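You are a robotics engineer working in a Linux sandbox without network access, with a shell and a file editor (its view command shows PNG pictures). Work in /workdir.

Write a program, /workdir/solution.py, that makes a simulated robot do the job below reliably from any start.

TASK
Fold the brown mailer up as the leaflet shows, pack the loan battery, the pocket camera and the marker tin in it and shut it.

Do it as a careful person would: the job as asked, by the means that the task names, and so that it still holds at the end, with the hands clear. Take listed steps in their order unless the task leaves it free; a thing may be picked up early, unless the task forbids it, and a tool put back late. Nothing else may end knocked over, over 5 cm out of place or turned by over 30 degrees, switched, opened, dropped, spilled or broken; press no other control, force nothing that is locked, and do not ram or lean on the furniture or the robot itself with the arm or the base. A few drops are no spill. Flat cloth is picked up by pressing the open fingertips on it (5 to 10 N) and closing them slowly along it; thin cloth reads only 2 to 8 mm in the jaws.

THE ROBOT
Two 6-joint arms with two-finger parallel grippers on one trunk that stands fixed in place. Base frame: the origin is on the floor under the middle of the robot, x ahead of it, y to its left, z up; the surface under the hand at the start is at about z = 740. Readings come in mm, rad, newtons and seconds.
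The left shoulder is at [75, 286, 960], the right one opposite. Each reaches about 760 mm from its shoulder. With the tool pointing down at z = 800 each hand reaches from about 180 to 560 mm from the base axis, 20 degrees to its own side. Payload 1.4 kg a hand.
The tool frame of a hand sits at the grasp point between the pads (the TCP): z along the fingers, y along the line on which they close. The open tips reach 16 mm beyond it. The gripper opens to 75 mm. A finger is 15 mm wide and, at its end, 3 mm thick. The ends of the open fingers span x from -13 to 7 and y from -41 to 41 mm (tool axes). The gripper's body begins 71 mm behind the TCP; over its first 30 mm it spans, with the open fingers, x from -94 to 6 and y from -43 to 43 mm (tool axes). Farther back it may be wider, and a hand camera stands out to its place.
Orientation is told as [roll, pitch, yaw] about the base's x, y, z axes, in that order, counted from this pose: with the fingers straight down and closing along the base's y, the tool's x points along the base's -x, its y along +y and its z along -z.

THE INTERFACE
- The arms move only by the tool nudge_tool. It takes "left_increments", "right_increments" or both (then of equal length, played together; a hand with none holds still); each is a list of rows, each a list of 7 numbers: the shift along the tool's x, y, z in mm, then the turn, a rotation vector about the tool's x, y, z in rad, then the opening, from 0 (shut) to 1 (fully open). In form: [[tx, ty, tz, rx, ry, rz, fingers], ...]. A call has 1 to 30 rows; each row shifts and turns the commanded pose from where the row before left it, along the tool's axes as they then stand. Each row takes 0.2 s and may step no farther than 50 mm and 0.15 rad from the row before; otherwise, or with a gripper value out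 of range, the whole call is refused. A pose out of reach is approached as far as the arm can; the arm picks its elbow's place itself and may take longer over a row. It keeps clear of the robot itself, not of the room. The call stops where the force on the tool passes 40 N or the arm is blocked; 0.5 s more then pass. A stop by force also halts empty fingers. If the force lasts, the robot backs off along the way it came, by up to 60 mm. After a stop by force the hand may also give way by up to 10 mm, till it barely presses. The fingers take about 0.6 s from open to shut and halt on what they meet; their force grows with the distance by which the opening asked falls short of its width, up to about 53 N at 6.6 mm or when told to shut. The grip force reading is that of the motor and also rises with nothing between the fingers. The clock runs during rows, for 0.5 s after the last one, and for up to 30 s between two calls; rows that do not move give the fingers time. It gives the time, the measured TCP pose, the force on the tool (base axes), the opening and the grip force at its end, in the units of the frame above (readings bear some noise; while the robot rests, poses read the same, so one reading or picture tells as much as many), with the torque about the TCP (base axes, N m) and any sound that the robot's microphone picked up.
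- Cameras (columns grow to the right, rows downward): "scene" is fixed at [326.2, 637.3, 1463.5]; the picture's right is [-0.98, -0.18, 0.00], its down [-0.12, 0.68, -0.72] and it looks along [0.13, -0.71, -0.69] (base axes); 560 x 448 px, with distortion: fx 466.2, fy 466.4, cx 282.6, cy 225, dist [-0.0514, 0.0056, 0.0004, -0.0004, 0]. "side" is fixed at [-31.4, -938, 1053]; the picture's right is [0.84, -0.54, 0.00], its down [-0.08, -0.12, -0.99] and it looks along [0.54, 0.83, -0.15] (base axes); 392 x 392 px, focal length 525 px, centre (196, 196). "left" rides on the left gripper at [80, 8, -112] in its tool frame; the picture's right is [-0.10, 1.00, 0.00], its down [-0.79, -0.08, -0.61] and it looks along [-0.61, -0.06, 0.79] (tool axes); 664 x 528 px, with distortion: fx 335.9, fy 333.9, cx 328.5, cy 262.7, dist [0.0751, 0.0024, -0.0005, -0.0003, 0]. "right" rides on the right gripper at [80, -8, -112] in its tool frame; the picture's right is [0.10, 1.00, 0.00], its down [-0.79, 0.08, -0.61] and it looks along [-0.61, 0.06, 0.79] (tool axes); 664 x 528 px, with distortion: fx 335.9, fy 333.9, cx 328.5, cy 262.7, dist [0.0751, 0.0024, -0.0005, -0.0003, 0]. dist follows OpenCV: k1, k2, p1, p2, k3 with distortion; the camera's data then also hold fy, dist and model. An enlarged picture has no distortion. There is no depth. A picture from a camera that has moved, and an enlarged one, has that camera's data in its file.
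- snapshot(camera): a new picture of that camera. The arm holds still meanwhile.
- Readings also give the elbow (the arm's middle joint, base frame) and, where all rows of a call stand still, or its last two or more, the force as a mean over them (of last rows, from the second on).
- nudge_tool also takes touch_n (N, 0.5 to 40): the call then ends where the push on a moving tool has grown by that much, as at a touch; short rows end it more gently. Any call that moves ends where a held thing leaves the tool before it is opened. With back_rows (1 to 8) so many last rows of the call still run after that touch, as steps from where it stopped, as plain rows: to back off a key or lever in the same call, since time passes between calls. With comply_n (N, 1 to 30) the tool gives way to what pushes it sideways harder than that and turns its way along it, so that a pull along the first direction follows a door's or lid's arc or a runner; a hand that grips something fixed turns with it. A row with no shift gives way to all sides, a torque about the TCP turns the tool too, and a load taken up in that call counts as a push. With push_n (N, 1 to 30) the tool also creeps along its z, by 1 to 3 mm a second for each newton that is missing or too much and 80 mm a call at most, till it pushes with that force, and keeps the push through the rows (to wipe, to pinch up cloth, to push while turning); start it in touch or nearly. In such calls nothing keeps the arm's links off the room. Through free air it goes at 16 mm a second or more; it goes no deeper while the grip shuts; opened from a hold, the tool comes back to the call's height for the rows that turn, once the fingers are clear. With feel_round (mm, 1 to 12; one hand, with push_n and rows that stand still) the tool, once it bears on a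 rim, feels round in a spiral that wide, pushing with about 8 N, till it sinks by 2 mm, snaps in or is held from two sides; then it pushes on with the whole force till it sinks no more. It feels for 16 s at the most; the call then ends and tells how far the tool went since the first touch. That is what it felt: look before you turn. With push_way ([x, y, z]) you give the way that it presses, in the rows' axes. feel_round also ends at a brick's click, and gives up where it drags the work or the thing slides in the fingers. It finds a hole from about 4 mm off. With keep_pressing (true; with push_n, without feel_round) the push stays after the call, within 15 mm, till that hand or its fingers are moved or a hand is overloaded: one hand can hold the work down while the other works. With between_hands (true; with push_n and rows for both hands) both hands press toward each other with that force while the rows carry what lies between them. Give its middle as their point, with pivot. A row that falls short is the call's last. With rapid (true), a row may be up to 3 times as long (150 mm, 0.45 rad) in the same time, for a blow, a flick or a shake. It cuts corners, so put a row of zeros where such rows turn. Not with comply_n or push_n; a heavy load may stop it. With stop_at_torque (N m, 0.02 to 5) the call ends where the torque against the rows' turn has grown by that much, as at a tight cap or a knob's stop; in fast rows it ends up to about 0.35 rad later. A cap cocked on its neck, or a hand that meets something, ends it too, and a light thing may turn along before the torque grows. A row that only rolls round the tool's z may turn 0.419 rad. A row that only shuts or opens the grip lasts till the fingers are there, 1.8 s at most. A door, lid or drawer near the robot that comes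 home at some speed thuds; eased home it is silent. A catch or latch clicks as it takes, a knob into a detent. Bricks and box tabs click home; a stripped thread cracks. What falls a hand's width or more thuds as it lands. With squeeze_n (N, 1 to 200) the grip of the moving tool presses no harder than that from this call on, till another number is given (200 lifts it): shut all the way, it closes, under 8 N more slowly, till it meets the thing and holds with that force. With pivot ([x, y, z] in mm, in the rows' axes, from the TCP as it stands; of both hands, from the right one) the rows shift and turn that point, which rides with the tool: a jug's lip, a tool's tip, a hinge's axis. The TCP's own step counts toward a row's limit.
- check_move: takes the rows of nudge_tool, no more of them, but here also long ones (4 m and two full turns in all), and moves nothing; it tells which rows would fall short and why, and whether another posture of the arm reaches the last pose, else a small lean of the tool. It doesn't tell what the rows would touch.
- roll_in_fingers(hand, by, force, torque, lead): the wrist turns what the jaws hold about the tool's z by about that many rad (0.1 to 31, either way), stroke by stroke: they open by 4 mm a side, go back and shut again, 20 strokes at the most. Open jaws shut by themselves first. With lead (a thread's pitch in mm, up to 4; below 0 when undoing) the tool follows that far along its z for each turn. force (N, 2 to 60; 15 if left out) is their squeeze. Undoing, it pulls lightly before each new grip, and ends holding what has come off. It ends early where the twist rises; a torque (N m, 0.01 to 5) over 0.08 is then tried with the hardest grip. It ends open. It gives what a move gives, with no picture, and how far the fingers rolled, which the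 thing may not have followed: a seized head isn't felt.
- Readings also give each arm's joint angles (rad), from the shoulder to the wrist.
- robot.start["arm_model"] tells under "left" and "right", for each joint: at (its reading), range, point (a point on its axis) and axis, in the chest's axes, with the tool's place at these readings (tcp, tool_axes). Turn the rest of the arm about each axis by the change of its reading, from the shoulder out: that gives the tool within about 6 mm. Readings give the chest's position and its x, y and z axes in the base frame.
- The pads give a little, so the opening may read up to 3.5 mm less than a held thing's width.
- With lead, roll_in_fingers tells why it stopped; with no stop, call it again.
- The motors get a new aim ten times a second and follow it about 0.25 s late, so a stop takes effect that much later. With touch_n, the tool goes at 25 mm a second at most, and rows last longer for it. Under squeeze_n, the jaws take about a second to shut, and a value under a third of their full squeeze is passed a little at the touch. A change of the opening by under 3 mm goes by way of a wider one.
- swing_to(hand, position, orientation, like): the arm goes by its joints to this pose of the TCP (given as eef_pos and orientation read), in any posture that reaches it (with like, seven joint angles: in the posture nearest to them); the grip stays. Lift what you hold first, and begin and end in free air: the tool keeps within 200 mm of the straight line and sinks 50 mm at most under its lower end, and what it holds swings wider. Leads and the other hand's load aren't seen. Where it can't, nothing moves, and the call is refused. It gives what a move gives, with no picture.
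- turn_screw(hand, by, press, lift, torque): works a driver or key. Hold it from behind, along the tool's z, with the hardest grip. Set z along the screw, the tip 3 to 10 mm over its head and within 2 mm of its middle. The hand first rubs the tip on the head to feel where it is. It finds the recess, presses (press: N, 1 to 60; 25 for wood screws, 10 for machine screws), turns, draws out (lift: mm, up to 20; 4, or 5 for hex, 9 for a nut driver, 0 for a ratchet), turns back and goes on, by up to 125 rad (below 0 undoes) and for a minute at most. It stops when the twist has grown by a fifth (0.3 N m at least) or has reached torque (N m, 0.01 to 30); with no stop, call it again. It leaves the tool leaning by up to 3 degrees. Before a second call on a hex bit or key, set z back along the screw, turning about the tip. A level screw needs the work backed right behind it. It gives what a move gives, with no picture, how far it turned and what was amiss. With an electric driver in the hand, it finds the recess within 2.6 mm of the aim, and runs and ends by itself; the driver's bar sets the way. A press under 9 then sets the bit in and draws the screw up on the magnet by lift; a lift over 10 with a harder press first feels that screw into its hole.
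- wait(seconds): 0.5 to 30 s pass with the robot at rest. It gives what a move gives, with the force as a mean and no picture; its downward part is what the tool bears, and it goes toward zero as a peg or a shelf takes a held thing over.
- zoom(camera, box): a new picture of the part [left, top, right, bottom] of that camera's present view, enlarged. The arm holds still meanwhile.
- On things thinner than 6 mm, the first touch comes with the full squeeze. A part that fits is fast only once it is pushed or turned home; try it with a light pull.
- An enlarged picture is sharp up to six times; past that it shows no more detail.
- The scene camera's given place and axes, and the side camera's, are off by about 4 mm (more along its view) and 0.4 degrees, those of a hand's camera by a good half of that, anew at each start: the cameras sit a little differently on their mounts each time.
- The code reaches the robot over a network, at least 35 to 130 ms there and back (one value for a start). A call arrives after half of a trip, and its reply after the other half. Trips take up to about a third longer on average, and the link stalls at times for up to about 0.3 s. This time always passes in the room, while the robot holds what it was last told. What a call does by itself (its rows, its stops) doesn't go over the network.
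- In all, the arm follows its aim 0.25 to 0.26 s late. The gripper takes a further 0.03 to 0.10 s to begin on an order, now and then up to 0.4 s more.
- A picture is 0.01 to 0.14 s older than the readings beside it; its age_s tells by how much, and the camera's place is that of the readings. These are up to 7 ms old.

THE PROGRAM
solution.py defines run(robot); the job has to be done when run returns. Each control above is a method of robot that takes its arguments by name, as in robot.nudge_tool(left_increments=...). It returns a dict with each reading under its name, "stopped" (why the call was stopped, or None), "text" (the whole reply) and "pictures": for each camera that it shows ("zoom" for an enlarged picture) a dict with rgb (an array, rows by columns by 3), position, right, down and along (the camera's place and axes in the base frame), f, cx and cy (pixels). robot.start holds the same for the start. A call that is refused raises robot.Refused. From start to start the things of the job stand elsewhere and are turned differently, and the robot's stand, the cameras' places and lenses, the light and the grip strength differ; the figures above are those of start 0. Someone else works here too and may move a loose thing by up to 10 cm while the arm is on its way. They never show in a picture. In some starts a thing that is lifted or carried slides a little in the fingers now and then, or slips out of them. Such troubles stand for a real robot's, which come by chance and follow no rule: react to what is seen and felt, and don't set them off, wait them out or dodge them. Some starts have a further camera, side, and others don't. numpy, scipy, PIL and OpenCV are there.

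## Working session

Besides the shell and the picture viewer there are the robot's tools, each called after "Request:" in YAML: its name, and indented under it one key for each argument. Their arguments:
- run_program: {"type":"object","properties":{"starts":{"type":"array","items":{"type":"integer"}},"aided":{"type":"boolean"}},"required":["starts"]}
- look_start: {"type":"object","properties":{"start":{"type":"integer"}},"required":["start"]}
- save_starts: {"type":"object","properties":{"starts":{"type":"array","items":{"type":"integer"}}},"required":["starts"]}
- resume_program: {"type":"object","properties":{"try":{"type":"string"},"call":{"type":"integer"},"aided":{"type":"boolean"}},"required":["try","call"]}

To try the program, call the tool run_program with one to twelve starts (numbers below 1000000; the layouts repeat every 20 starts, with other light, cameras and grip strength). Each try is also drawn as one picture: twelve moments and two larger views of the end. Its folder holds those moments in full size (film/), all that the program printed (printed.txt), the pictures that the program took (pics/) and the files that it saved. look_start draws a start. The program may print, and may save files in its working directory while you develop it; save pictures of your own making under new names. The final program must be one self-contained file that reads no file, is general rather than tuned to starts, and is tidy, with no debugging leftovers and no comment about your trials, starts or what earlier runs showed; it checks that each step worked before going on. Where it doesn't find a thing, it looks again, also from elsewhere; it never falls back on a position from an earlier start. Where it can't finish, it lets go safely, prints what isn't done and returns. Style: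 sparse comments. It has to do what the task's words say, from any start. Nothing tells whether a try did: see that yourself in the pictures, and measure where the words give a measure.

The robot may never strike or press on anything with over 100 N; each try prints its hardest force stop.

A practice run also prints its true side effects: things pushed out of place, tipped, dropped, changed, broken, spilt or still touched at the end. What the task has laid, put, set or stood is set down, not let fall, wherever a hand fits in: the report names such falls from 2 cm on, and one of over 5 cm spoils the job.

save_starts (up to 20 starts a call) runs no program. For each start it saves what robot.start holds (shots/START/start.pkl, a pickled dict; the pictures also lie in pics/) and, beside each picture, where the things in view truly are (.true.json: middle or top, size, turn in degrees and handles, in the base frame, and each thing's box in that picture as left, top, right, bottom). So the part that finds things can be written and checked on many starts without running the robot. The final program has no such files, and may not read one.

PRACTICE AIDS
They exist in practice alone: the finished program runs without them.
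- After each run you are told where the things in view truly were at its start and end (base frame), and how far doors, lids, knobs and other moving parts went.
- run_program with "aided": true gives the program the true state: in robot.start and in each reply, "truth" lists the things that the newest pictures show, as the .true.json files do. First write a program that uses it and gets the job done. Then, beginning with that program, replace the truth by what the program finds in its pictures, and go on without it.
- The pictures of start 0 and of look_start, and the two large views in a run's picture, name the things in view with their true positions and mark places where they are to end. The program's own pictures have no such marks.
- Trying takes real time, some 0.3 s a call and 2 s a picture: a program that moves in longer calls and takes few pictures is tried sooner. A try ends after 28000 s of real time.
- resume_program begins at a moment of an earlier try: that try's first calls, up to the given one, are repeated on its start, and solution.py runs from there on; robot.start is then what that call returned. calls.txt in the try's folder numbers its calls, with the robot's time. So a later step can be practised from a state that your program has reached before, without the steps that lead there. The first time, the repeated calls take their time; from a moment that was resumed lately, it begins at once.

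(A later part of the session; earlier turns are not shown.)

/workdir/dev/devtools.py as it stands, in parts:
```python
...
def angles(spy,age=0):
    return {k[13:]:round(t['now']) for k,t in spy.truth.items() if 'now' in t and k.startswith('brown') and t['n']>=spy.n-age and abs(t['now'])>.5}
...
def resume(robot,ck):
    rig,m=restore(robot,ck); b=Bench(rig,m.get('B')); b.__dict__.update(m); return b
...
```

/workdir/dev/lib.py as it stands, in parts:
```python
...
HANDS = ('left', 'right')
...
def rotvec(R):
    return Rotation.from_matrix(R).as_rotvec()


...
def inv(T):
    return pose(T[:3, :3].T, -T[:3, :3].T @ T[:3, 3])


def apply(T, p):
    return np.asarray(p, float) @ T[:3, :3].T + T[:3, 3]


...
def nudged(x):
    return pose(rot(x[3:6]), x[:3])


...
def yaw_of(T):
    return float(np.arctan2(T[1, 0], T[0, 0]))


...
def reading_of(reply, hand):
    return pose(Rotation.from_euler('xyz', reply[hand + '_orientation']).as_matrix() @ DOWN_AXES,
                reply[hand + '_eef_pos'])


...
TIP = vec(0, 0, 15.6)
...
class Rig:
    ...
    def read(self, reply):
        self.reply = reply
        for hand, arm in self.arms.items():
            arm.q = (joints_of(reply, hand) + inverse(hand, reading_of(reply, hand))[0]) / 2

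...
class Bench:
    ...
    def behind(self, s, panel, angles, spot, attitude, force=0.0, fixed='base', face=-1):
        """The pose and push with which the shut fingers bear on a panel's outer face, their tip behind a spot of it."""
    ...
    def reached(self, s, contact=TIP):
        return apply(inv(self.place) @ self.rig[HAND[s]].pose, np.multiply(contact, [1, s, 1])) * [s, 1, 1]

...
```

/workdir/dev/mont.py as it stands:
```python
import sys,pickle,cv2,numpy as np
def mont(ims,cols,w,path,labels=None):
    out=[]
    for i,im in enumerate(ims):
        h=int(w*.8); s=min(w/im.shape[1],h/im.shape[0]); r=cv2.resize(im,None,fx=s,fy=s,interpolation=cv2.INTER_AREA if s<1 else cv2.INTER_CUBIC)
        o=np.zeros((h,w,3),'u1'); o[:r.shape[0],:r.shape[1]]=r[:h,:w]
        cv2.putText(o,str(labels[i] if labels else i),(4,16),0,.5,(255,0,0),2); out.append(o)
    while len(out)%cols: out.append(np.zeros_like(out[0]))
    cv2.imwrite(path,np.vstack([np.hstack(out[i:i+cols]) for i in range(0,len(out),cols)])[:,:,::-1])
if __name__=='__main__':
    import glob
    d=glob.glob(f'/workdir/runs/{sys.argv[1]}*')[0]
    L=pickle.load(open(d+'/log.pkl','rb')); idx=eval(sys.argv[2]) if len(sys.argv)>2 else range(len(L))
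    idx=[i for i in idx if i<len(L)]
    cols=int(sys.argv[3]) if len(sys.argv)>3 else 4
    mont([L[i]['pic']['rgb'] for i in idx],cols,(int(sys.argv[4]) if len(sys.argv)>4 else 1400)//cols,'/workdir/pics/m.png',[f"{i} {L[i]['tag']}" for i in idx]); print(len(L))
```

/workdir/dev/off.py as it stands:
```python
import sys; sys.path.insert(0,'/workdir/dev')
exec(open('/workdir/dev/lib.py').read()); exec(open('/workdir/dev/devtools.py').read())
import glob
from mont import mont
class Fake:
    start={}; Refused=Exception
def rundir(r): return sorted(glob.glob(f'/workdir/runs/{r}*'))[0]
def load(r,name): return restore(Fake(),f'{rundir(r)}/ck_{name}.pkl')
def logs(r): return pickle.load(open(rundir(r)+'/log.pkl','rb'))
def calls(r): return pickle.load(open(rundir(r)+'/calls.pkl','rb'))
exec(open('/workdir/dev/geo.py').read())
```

View /workdir/pics/m.png

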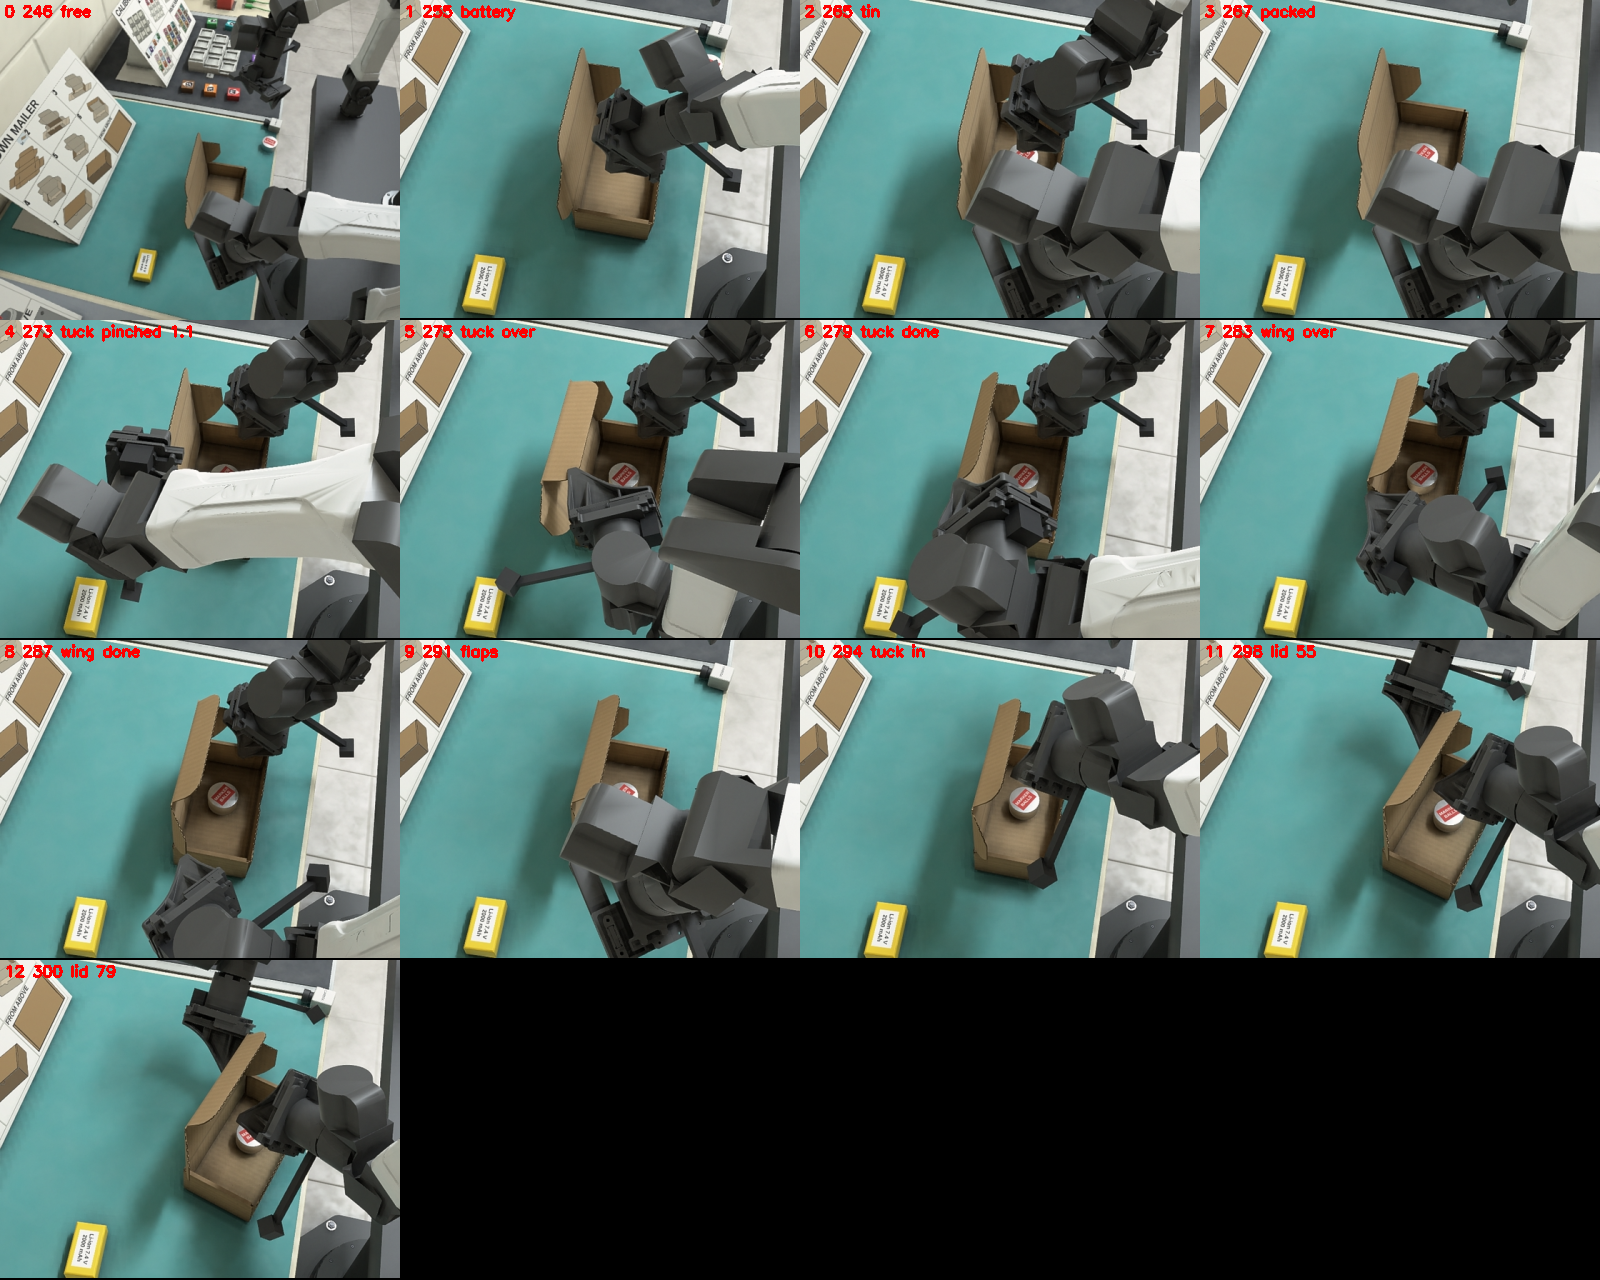

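```bash
cd /workdir/dev; python3 - <<'E'
exec(open('off.py').read())
b=resume(Fake(),'048:packed'); rig=b.rig
print(rig['left'].error[:6]*57.3, b.off[:3,3], np.degrees(yaw_of(b.off)))
for n,k,a,r in calls('048'):
    if k=='nudge_tool' and (n in range(247,252) or n in range(280,287) or n in (292,293)):
        rig.read(r); print(n,len(a['left_increments']),b.reached(-1),apply(rig['left'].pose,TIP),r['left_contact_force'],r['left_grip_width'],np.degrees(rig['left'].q))
b.angles['tuck']=55
T=b.behind(-1,'wing-',{**b.angles,'wing-':135},(114,137),(30,62,-90))[0]; print(apply(inv(b.place)@T,TIP))
E
python3 mont.py 048 "[7,10]" 2 1500
```

```text
[-0.2 -0.1 -0.3  0.3  1.1  3.3] [9.  0.2 0. ] 0.6711904008697913
247 16 [191.5 160.5  32.3] [531.6 227.9 772.3] [1.3, 0.3, 0.3] 70.1 [ -1.8  50.2  81.6  43.4  46.8 -89.7]
248 6 [190.8 161.1  31.5] [532.2 227.2 771.5] [0.7, 0.2, -0.3] 0.2 [ -1.8  50.3  81.7  43.   46.5 -89.7]
249 5 [192.2 160.6  91.2] [531.7 228.7 831.2] [-1.5, -0.3, -0.6] 0.2 [ -2.   44.9  76.9  53.7  46.6 -90. ]
250 30 [ 46.5  15.5 104.3] [396.2  74.  844.3] [0.3, 0.1, 0.6] 0.2 [ 44.2  13.2 127.1   4.7 118.5  35.7]
251 5 [46.  18.7 33.5] [399.4  73.7 773.5] [-1.2, 0.4, 1.3] 0.2 [ 44.   25.6 131.4 -11.9 118.6  35.7]
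280 22 [143.2  97.2 133. ] [471.5 175.7 873. ] [-0.5, -0.1, 1.0] 0.0 [-5.1 40.9 92.6 38.3 27.1  3.5]
281 4 [ 98.2  97.6 128.1] [474.8 130.8 868.1] [0.0, 0.4, -1.5] 0.0 [ 0.9 39.5 97.4 23.7 28.4 16.5]
282 21 [ 80.6  63.9 137.6] [442.3 111.1 877.6] [0.9, 5.1, 0.0] 0.0 [ 20.4  15.9 156.7 -59.6  87.3  86.6]
285 10 [ 98.6  51.7 132.9] [428.9 128.3 872.9] [-0.2, 0.3, -0.3] 0.0 [  8.   15.6 153.1 -50.2  61.   73.4]
286 3 [144.   34.1 148.4] [408.5 172.4 888.4] [0.7, -0.1, -1.9] 0.0 [ -1.8   6.3 156.6 -40.9  52.5  67.5]
292 15 [ 16.4  52.3 222.2] [434.8  46.3 962.2] [0.2, -0.8, 1.3] 0.0 [ 37.8  21.4  81.4  53.1  86.  -53.7]
293 17 [ 23.4  16.7 170.4] [398.9  50.9 910.4] [0.3, 0.0, 0.1] 0.0 [ 41.   -1.1 136.7  -8.7  88.3 -49.1]
[-70.9  40.1  89. ]
17
```

View /workdir/pics/m.png

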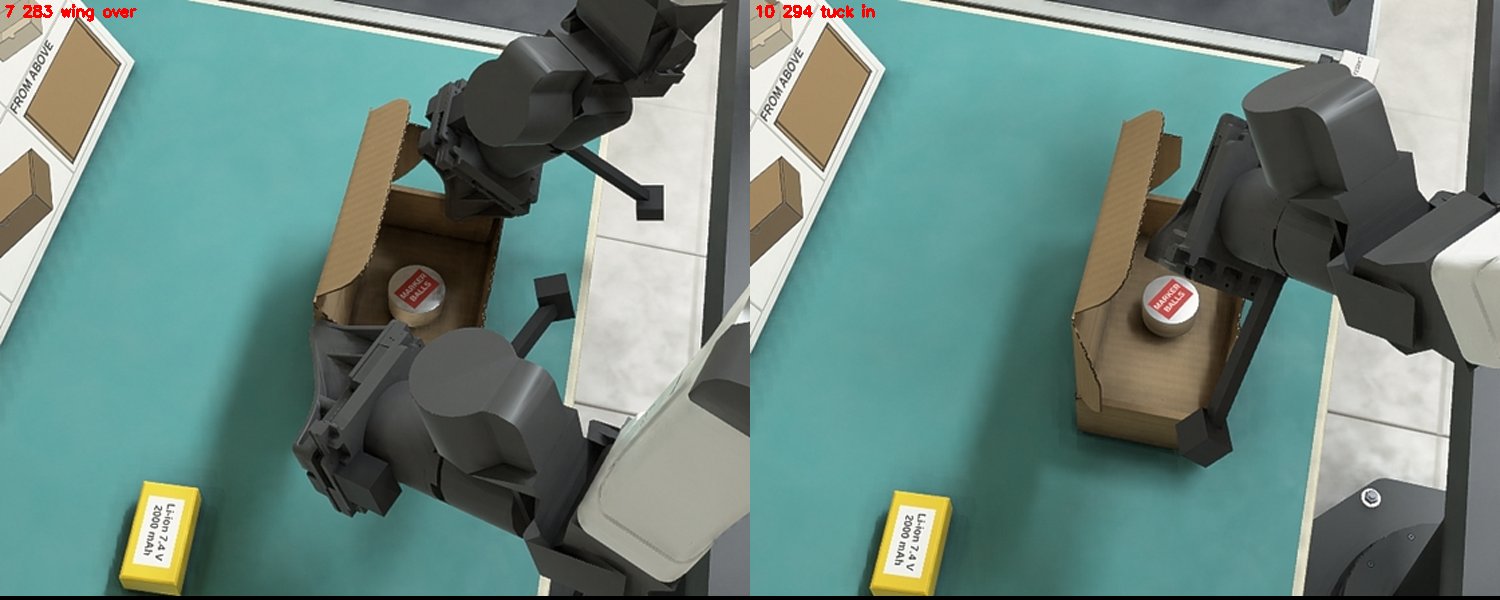

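```bash
cd /workdir/dev; python3 - <<'E'
exec(open('off.py').read())
C=calls('048')
for n,k,a,r in C:
    if n in (245,274,277): print(n,r['text'][:700],'\n')
b=resume(Fake(),'047:right'); rig=b.rig
for n,k,a,r in C:
    if k=='nudge_tool':
        advance_=None
        rig.read(r)
        out=[]
        for h in HANDS:
            for row in a.get(h+'_increments',[]): rig[h].command=rig[h].command@nudged(np.array(row[:6]))
            if h+'_increments' in a:
                D=reading_of(r,h)@inv(rig[h].command)
                out.append(f"{h[0]} dp {reading_of(r,h)[:3,3]-rig[h].command[:3,3]} dr {np.degrees(rotvec(D[:3,:3]))}")
        print(n,*out)
E
```

```text
245 time: 494.0
left_eef_pos: [302.9, 257.8, 930.1]
left_orientation: [0.018, -0.339, -0.963]
left_contact_force: [1.4, 0.1, 0.9]
left_moment: [-0.02, -0.03, 0.02]
left_grip_width: 75.0
left_finger_force: 0.0
left_joint angles: [0.14, -0.194, 0.0, 2.187, 0.902, 1.337, -0.794]
left_elbow: [28.7, 306.7, 1219.6]
right_eef_pos: [317.9, -222.3, 925.9]
right_orientation: [0.075, -0.185, 1.012]
right_contact_force: [0.4, 0.6, 0.1]
right_moment: [-0.03, 0.01, 0.01]
right_grip_width: 74.8
right_finger_force: 0.0
right_joint angles: [0.29, 0.054, 0.0, 1.969, 1.03, 1.393, -0.723]
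right_elbow: [92.6, -292.9, 1225.1]
left joints allow a turn about the tool's z of: [1.222, -3.142]
chest position: [-0.1, -0.2, 

274 time: 563.5
left_eef_pos: [427.6, 97.7, 903.1]
left_orientation: [1.499, -0.209, -2.794]
left_contact_force: [-2.3, 1.2, 0.6]
left_moment: [0.1, 0.12, -0.36]
left_grip_width: 0.9
left_finger_force: 33.1
left_joint angles: [0.216, 0.571, 0.0, 2.637, -1.504, 0.553, -1.475]
left_elbow: [219.1, 264.8, 1181.0]
left hand out of reach, approached as far as the arm can: row 19 (row 19: joint 4 at its end (1 is at the shoulder); short by 5.0 mm and 0.017 rad)
right_eef_pos: [361.5, -91.7, 772.1]
right_orientation: [-0.101, -0.585, 0.14]
right_contact_force: [0.3, -0.2, 6.2]
right_moment: [0.19, -0.06, -0.04]
right_grip_width: 6.0
right_finger_force: 28.2
right_joint angles: [0.726, 0.456, 0.0, 2.244, 

277 time: 574.8
left_eef_pos: [427.4, 100.7, 932.3]
left_orientation: [1.201, -0.869, -2.615]
left_contact_force: [-0.7, -2.1, -0.2]
left_moment: [0.32, 0.05, -0.16]
left_grip_width: 1.0
left_finger_force: 33.0
left_joint angles: [0.183, 0.178, 0.0, 2.416, -0.494, 0.482, -1.145]
left_elbow: [127.3, 287.6, 1220.4]
right_eef_pos: [362.0, -91.0, 772.5]
right_orientation: [-0.098, -0.586, 0.138]
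right_contact_force: [-0.2, 1.1, 6.5]
right_moment: [0.05, -0.12, 0.07]
right_grip_width: 6.0
right_finger_force: 28.3
right_joint angles: [0.726, 0.456, 0.0, 2.244, -0.014, 1.967, 0.525]
right_elbow: [159.6, -213.0, 1197.2]
left joints allow a turn about the tool's z of: [0.873, -3.316]
chest position: [-0. 

244 l dp [ 8.3 -3.5 11.7] dr [-1.8 -2.3  0. ]
245 l dp [ 5.6 -2.7  4.8] dr [-2.1 -3.   0.3]
247 l dp [11.4 -5.1 21.1] dr [-1.7 -2.8  0.2]
248 l dp [12.1 -5.6 20.2] dr [-2.  -3.1  0.1]
249 l dp [ 8.2 -5.2 14. ] dr [-1.9 -1.9  0.1]
250 l dp [ 9.7 -6.7 18.6] dr [-2.2 -2.9 -0.3]
251 l dp [13.3 -7.5 18.1] dr [-2.2 -3.   0. ]
252 l dp [13.4 -9.6 18.6] dr [-2.4 -3.3 -0. ]
253 l dp [ 9.  -6.8 14.2] dr [-1.7 -2.1 -0.2]
254 l dp [ 7.2 -3.  14.1] dr [-1.8 -2.4 -0. ]
256 l dp [ 6.9 -2.2  6.7] dr [-1.6 -3.   0.1]
257 r dp [-3.6 -3.9  3.1] dr [-1.4  0.5 -0.1]
258 r dp [-3.7 -3.5  2.1] dr [-1.4  0.6 -0.3]
259 r dp [-4.6 -1.9  0.7] dr [-1.5  0.7 -0.3]
260 r dp [-2.5 -3.3 -3. ] dr [-1.3  0.8 -0.1]
261 r dp [-2.4 -2.8  1. ] dr [-0.7  0.4 -0.2]
262 r dp [2.5 0.5 6.4] dr [-0.  -0.9 -0.3]
263 r dp [-2.7 -4.6 -2.7] dr [-0.9  0.6 -0.3]
264 r dp [-3.3 -3.5 -6.8] dr [-1.3  0.9 -0.4]
266 r dp [-0.9  0.2  0.4] dr [-1.4  0.3 -0.6]
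268 r dp [-1.7 -4.4  0.6] dr [-1.2  0.3 -0.4]
269 r dp [24.  12.2 21.4] dr [ 2.  -5.8 -0.8]
270 l dp [ 2.4 -2.8 17.7] dr [-1.9 -2.7 -0.1]
271 l dp [ 5.2 -0.8 19.2] dr [-2.  -2.5 -0.2]
272 l dp [ 3.7 -1.2 18.6] dr [-2.3 -2.4 -0.1]
274 l dp [-1.9 -5.3 38. ] dr [-3.3 -0.3 -2.6]
277 l dp [-8.8 -2.6 17.3] dr [-2.2  3.9 -0.4]
278 l dp [ 4.4 -1.  38.3] dr [-3.4 -2.5  0.2]
280 l dp [10.9 -6.7 44.3] dr [-3.3 -3.4 -0.3]
281 l dp [10.3 -4.7 43.5] dr [-3.6 -2.5  0.2]
282 l dp [21.4 12.4 45.5] dr [-1.8 -3.9  4.7]
285 l dp [12.1 -5.  44.2] dr [-3.4 -3.5  0.2]
286 l dp [10.4 -4.9 37.7] dr [-3.2 -2.9  0.1]
288 r dp [-3.2 -3.8 -3.4] dr [-1.3  0.8 -0.1]
289 r dp [-2.2  0.1  0.9] dr [-1.5  1.  -0.5]
290 l dp [ 5.2  0.5 27. ] dr [-3.6 -2.7  0.4]
292 l dp [ 5.3  1.1 49.6] dr [-3.5 -2.9  0. ]
293 l dp [ 8.4 -1.8 44. ] dr [-2.9 -2.4 -0.1]
295 r dp [-1.6 -2.5  0.7] dr [-1.7  0.1 -0.1]
296 r dp [ 0.1 -3.7 -2.8] dr [-1.   0.7 -0.4]
297 l dp [11.1 -4.7 44.9] dr [-3.3 -3.1 -0.2] r dp [-1.4 -3.5 -0.7] dr [-1.1  0.6 -0.7]
299 l dp [13.3 -6.5 45.8] dr [-3.4 -2.9  0. ] r dp [-0.4 -3.   2.2] dr [-0.9  0.4 -0.4]
301 l dp [12.4 -7.1 39.3] dr [-3.3 -3.1 -0. ]
303 r dp [-3.  -3.4  0.9] dr [-1.   0.8 -0.2]
306 r dp [-2.9 -3.  -6.8] dr [-1.7  1.  -0.4]
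308 r dp [-1.3 -0.1  1.5] dr [-1.1  1.2 -0.5]
```

```bash
cd /workdir/dev; python3 - <<'E'
exec(open('off.py').read())
import re
seen=set()
for run in range(20,49):
    try: C=calls('%03d'%run)
    except Exception: continue
    for n,k,a,r in C:
        for l in r.get('text','').split('\n'):
            if not re.match(r'(time|left_|right_|chest|left joints allow|right joints allow)',l) and k=='nudge_tool':
                print(run,n,l[:220])
def track(ck,chainruns):
    b=resume(Fake(),ck); rig=b.rig; last=rig.robot.n
    for run,upto in chainruns:
      for n,k,a,r in calls(run):
        if n<=last or n>upto: continue
        last=n
        if k=='nudge_tool' and 'left_increments' in a:
            h='left'
            for row in a[h+'_increments']: rig[h].command=rig[h].command@nudged(np.array(row[:6]))
            D=reading_of(r,h)@inv(rig[h].command)
            print(run,n,f"dp {reading_of(r,h)[:3,3]-rig[h].command[:3,3]} dr {np.degrees(rotvec(D[:3,:3]))}")
track('042:square',[('043',206),('044',208),('045',230)])
track('032:ears',[('032',181),('040',189)])
E
```

```text
20 56 left hand out of reach, approached as far as the arm can: row 2 (row 2: the arm would meet the robot's body; short by 13.0 mm and 0.0 rad)
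25 92 stops so far: 1, the hardest at 40 N
25 92 stopped in row 5 (right hand): the force on the tool passed its limit at 40 N (the readings are from after the stop); the commanded pose is now the measured one
25 93 stops so far: 1, the hardest at 40 N
25 94 stops so far: 1, the hardest at 40 N
25 96 stops so far: 1, the hardest at 40 N
25 97 stops so far: 1, the hardest at 40 N
25 99 stops so far: 1, the hardest at 40 N
25 101 stops so far: 1, the hardest at 40 N
25 104 stops so far: 1, the hardest at 40 N
25 106 stops so far: 1, the hardest at 40 N
25 107 stops so far: 1, the hardest at 40 N
25 109 stops so far: 1, the hardest at 40 N
25 111 stops so far: 1, the hardest at 40 N
25 113 stops so far: 1, the hardest at 40 N
25 114 stops so far: 1, the hardest at 40 N
25 115 stops so far: 1, the hardest at 40 N
25 117 stops so far: 1, the hardest at 40 N
25 120 stops so far: 1, the hardest at 40 N
25 122 stops so far: 1, the hardest at 40 N
25 123 stops so far: 1, the hardest at 40 N
28 113 right hand out of reach, approached as far as the arm can: row 22 (row 22: the arm would meet the robot's body; short by 4.0 mm and 0.0 rad)
30 137 stops so far: 1, the hardest at 40 N
30 137 stopped in row 12 (right hand): the force on the tool passed its limit at 40 N (the readings are from after the stop); the commanded pose is now the measured one
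30 138 stops so far: 2, the hardest at 40 N
30 138 stopped in row 6 (right hand): the force on the tool passed its limit at 40 N (the readings are from after the stop); the commanded pose is now the measured one
30 139 stops so far: 2, the hardest at 40 N
30 140 stops so far: 2, the hardest at 40 N
30 143 stops so far: 2, the hardest at 40 N
30 144 stops so far: 2, the hardest at 40 N
30 146 stops so far: 2, the hardest at 40 N
30 147 stops so far: 2, the hardest at 40 N
30 148 stops so far: 2, the hardest at 40 N
30 149 stops so far: 3, the hardest at 40 N
30 149 stopped in row 6 (right hand): the arm was blocked (hand on something outside); the commanded pose is now the measured one
30 152 stops so far: 5, the hardest at 40 N
30 152 stopped in row 4 (right hand): the arm was blocked (hand on something outside); the commanded pose is now the measured one
30 153 stops so far: 6, the hardest at 40 N
30 153 stopped in row 1 (right hand): the arm was blocked (hand on something outside); the commanded pose is now the measured one
35 191 right hand out of reach, approached as far as the arm can: row 7 (row 7: the arm would meet the other arm; short by 18.0 mm and 0.052 rad)
38 196 left hand out of reach, approached as far as the arm can: row 1 (row 1: the arm would meet the robot's body; short by 13.0 mm and 0.052 rad)
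40 190 stops so far: 1, the hardest at 40 N
40 190 stopped in row 12 (right hand): the force on the tool passed its limit at 40 N (the readings are from after the stop); the commanded pose is now the measured one
40 193 stops so far: 1, the hardest at 40 N
40 195 stops so far: 1, the hardest at 40 N
40 196 stops so far: 1, the hardest at 40 N
40 198 stops so far: 1, the hardest at 40 N
40 199 stops so far: 1, the hardest at 40 N
40 201 stops so far: 1, the hardest at 40 N
40 203 stops so far: 1, the hardest at 40 N
40 205 stops so far: 1, the hardest at 40 N
40 207 stops so far: 1, the hardest at 40 N
40 209 stops so far: 1, the hardest at 40 N
40 210 stops so far: 1, the hardest at 40 N
40 212 stops so far: 1, the hardest at 40 N
40 213 stops so far: 1, the hardest at 40 N
41 195 stops so far: 1, the hardest at 40 N
41 197 stops so far: 1, the hardest at 40 N
41 198 stops so far: 1, the hardest at 40 N
41 200 stops so far: 1, the hardest at 40 N
41 201 stops so far: 1, the hardest at 40 N
41 203 stops so far: 1, the hardest at 40 N
41 205 stops so far: 1, the hardest at 40 N
41 207 stops so far: 1, the hardest at 40 N
41 209 stops so far: 1, the hardest at 40 N
41 211 stops so far: 1, the hardest at 40 N
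41 212 stops so far: 1, the hardest at 40 N
41 214 stops so far: 1, the hardest at 40 N
41 215 stops so far: 1, the hardest at 40 N
42 195 stops so far: 1, the hardest at 40 N
42 197 stops so far: 1, the hardest at 40 N
42 198 stops so far: 1, the hardest at 40 N
42 200 stops so far: 1, the hardest at 40 N
42 201 stops so far: 1, the hardest at 40 N
42 203 stops so far: 1, the hardest at 40 N
42 205 stops so far: 1, the hardest at 40 N
42 207 stops so far: 1, the hardest at 40 N
42 209 stops so far: 1, the hardest at 40 N
42 211 stops so far: 1, the hardest at 40 N
42 212 stops so far: 1, the hardest at 40 N
42 214 stops so far: 1, the hardest at 40 N
42 215 stops so far: 1, the hardest at 40 N
43 197 stops so far: 1, the hardest at 40 N
43 198 stops so far: 1, the hardest at 40 N
43 200 stops so far: 1, the hardest at 40 N
43 201 stops so far: 1, the hardest at 40 N
43 203 stops so far: 1, the hardest at 40 N
43 205 stops so far: 1, the hardest at 40 N
43 207 stops so far: 1, the hardest at 40 N
43 209 stops so far: 1, the hardest at 40 N
43 210 stops so far: 1, the hardest at 40 N
43 212 stops so far: 1, the hardest at 40 N
43 213 stops so far: 1, the hardest at 40 N
44 207 stops so far: 1, the hardest at 40 N
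44 209 stops so far: 1, the hardest at 40 N
44 211 stops so far: 1, the hardest at 40 N
44 213 stops so far: 1, the hardest at 40 N
44 215 stops so far: 1, the hardest at 40 N
44 216 stops so far: 1, the hardest at 40 N
44 218 stops so far: 1, the hardest at 40 N
44 219 stops so far: 1, the hardest at 40 N
45 209 stops so far: 1, the hardest at 40 N
45 211 stops so far: 1, the hardest at 40 N
45 213 heard: click
45 213 stops so far: 1, the hardest at 40 N
45 215 left hand out of reach, approached as far as the arm can: row 1 (row 1: the arm would meet the robot's body; short by 18.0 mm and 0.07 rad)
45 215 stops so far: 1, the hardest at 40 N
45 217 stops so far: 1, the hardest at 40 N
45 218 stops so far: 1, the hardest at 40 N
45 220 stops so far: 1, the hardest at 40 N
45 221 stops so far: 1, the hardest at 40 N
46 217 stops so far: 1, the hardest at 40 N
46 218 stops so far: 1, the hardest at 40 N
46 219 stops so far: 1, the hardest at 40 N
46 220 stops so far: 1, the hardest at 40 N
46 222 stops so far: 1, the hardest at 40 N
46 224 stops so far: 1, the hardest at 40 N
46 226 stops so far: 1, the hardest at 40 N
46 228 stops so far: 1, the hardest at 40 N
46 229 stops so far: 1, the hardest at 40 N
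46 231 stops so far: 1, the hardest at 40 N
46 233 stops so far: 1, the hardest at 40 N
46 235 stops so far: 1, the hardest at 40 N
46 237 stops so far: 1, the hardest at 40 N
46 238 stops so far: 1, the hardest at 40 N
46 240 stops so far: 1, the hardest at 40 N
46 241 stops so far: 1, the hardest at 40 N
47 226 stops so far: 1, the hardest at 40 N
47 227 stops so far: 1, the hardest at 40 N
47 229 stops so far: 1, the hardest at 40 N
47 230 stops so far: 1, the hardest at 40 N
47 232 stops so far: 1, the hardest at 40 N
47 234 stops so far: 1, the hardest at 40 N
47 236 heard: click
47 236 stops so far: 1, the hardest at 40 N
47 238 stops so far: 1, the hardest at 40 N
47 239 stops so far: 1, the hardest at 40 N
47 241 stops so far: 1, the hardest at 40 N
47 242 stops so far: 1, the hardest at 40 N
48 244 stops so far: 1, the hardest at 40 N
48 245 stops so far: 1, the hardest at 40 N
48 247 stops so far: 1, the hardest at 40 N
48 248 stops so far: 1, the hardest at 40 N
48 249 stops so far: 1, the hardest at 40 N
48 250 stops so far: 1, the hardest at 40 N
48 251 stops so far: 1, the hardest at 40 N
48 252 stops so far: 1, the hardest at 40 N
48 253 stops so far: 1, the hardest at 40 N
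48 254 stops so far: 1, the hardest at 40 N
48 256 stops so far: 1, the hardest at 40 N
48 257 stops so far: 1, the hardest at 40 N
48 258 stops so far: 1, the hardest at 40 N
48 259 stops so far: 1, the hardest at 40 N
48 260 stops so far: 1, the hardest at 40 N
48 261 stops so far: 1, the hardest at 40 N
48 262 stops so far: 1, the hardest at 40 N
48 263 stops so far: 1, the hardest at 40 N
48 264 stops so far: 1, the hardest at 40 N
48 266 stops so far: 1, the hardest at 40 N
48 268 stops so far: 1, the hardest at 40 N
48 269 stops so far: 1, the hardest at 40 N
48 270 stops so far: 1, the hardest at 40 N
48 271 stops so far: 1, the hardest at 40 N
48 272 stops so far: 1, the hardest at 40 N
48 274 left hand out of reach, approached as far as the arm can: row 19 (row 19: joint 4 at its end (1 is at the shoulder); short by 5.0 mm and 0.017 rad)
48 274 stops so far: 1, the hardest at 40 N
48 277 stops so far: 1, the hardest at 40 N
48 278 stops so far: 1, the hardest at 40 N
48 280 stops so far: 1, the hardest at 40 N
48 281 stops so far: 1, the hardest at 40 N
48 282 stops so far: 1, the hardest at 40 N
48 285 stops so far: 1, the hardest at 40 N
48 286 stops so far: 1, the hardest at 40 N
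48 288 stops so far: 1, the hardest at 40 N
48 289 stops so far: 1, the hardest at 40 N
48 290 stops so far: 1, the hardest at 40 N
48 292 stops so far: 1, the hardest at 40 N
48 293 stops so far: 1, the hardest at 40 N
48 295 stops so far: 1, the hardest at 40 N
48 296 stops so far: 1, the hardest at 40 N
48 297 stops so far: 1, the hardest at 40 N
48 299 stops so far: 1, the hardest at 40 N
48 301 stops so far: 1, the hardest at 40 N
48 303 stops so far: 1, the hardest at 40 N
48 306 stops so far: 1, the hardest at 40 N
48 308 stops so far: 1, the hardest at 40 N
043 197 dp [1.  0.4 3.4] dr [-0.5  0.1 -0.2]
043 198 dp [1.6 2.7 4.3] dr [-0.7  0.1  0.1]
043 200 dp [ 2.4 -3.4  4.8] dr [-1.3 -0.1  0.2]
043 201 dp [ 5.2 -5.   8.5] dr [-2.2 -0.9  0. ]
043 203 dp [ 5.2 -6.2  6.6] dr [-2.4 -0.5  0.1]
043 205 dp [ 3.2 -5.5  6.4] dr [-2.4 -0.4 -0.1]
044 207 dp [0.  1.2 3.1] dr [-0.5  0.3  0.1]
045 209 dp [ 1.5 -1.2  4.1] dr [-0.7  0.1  0.4]
045 211 dp [ 32.9 -19.7  25.3] dr [-4.3 -7.   0.7]
045 213 dp [ 50.8 -31.2  32.5] dr [ -6.4 -11.1   0.7]
045 215 dp [ 70.8 -43.3  38.4] dr [ -8.6 -15.5   1. ]
045 217 dp [ 1.3 -1.6  0. ] dr [-1.  -0.3  0. ]
045 218 dp [ 6.8 -5.2  9.3] dr [-1.8 -1.8  0. ]
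045 220 dp [ 8.1 -4.2 11. ] dr [-2.  -2.4 -0.1]
045 221 dp [ 6.8 -2.   5.8] dr [-1.7 -2.7 -0. ]
032 173 dp [1.  0.6 0.7] dr [ 0.2 -0.3 -0.2]
032 174 dp [-1.9 -0.2  1. ] dr [-0.2 -0.1 -0.1]
032 175 dp [-0.6 -0.   0.2] dr [-0.  -0.2 -0. ]
032 177 dp [-0.8  4.6 -1.5] dr [ 0.7 -0.1 -0.3]
032 179 dp [-0.1 -1.  -1.6] dr [ 0.1  0.3 -0. ]
032 180 dp [ 1.5 -0.3  0.9] dr [-0.2 -0.3 -0. ]
040 182 dp [1.  0.7 1.9] dr [-0.4  0.1  0.2]
040 183 dp [-14.    3.1  -7.3] dr [ 0.4  3.1 -1.1]
040 186 dp [-0.7  2.  -1.4] dr [ 0.1  0.1 -0.2]
040 188 dp [-0.1 -1.   2.1] dr [ 0.2  0.  -0.3]
040 189 dp [3.1 5.6 6. ] dr [-0.4 -0.5  0.3]
```

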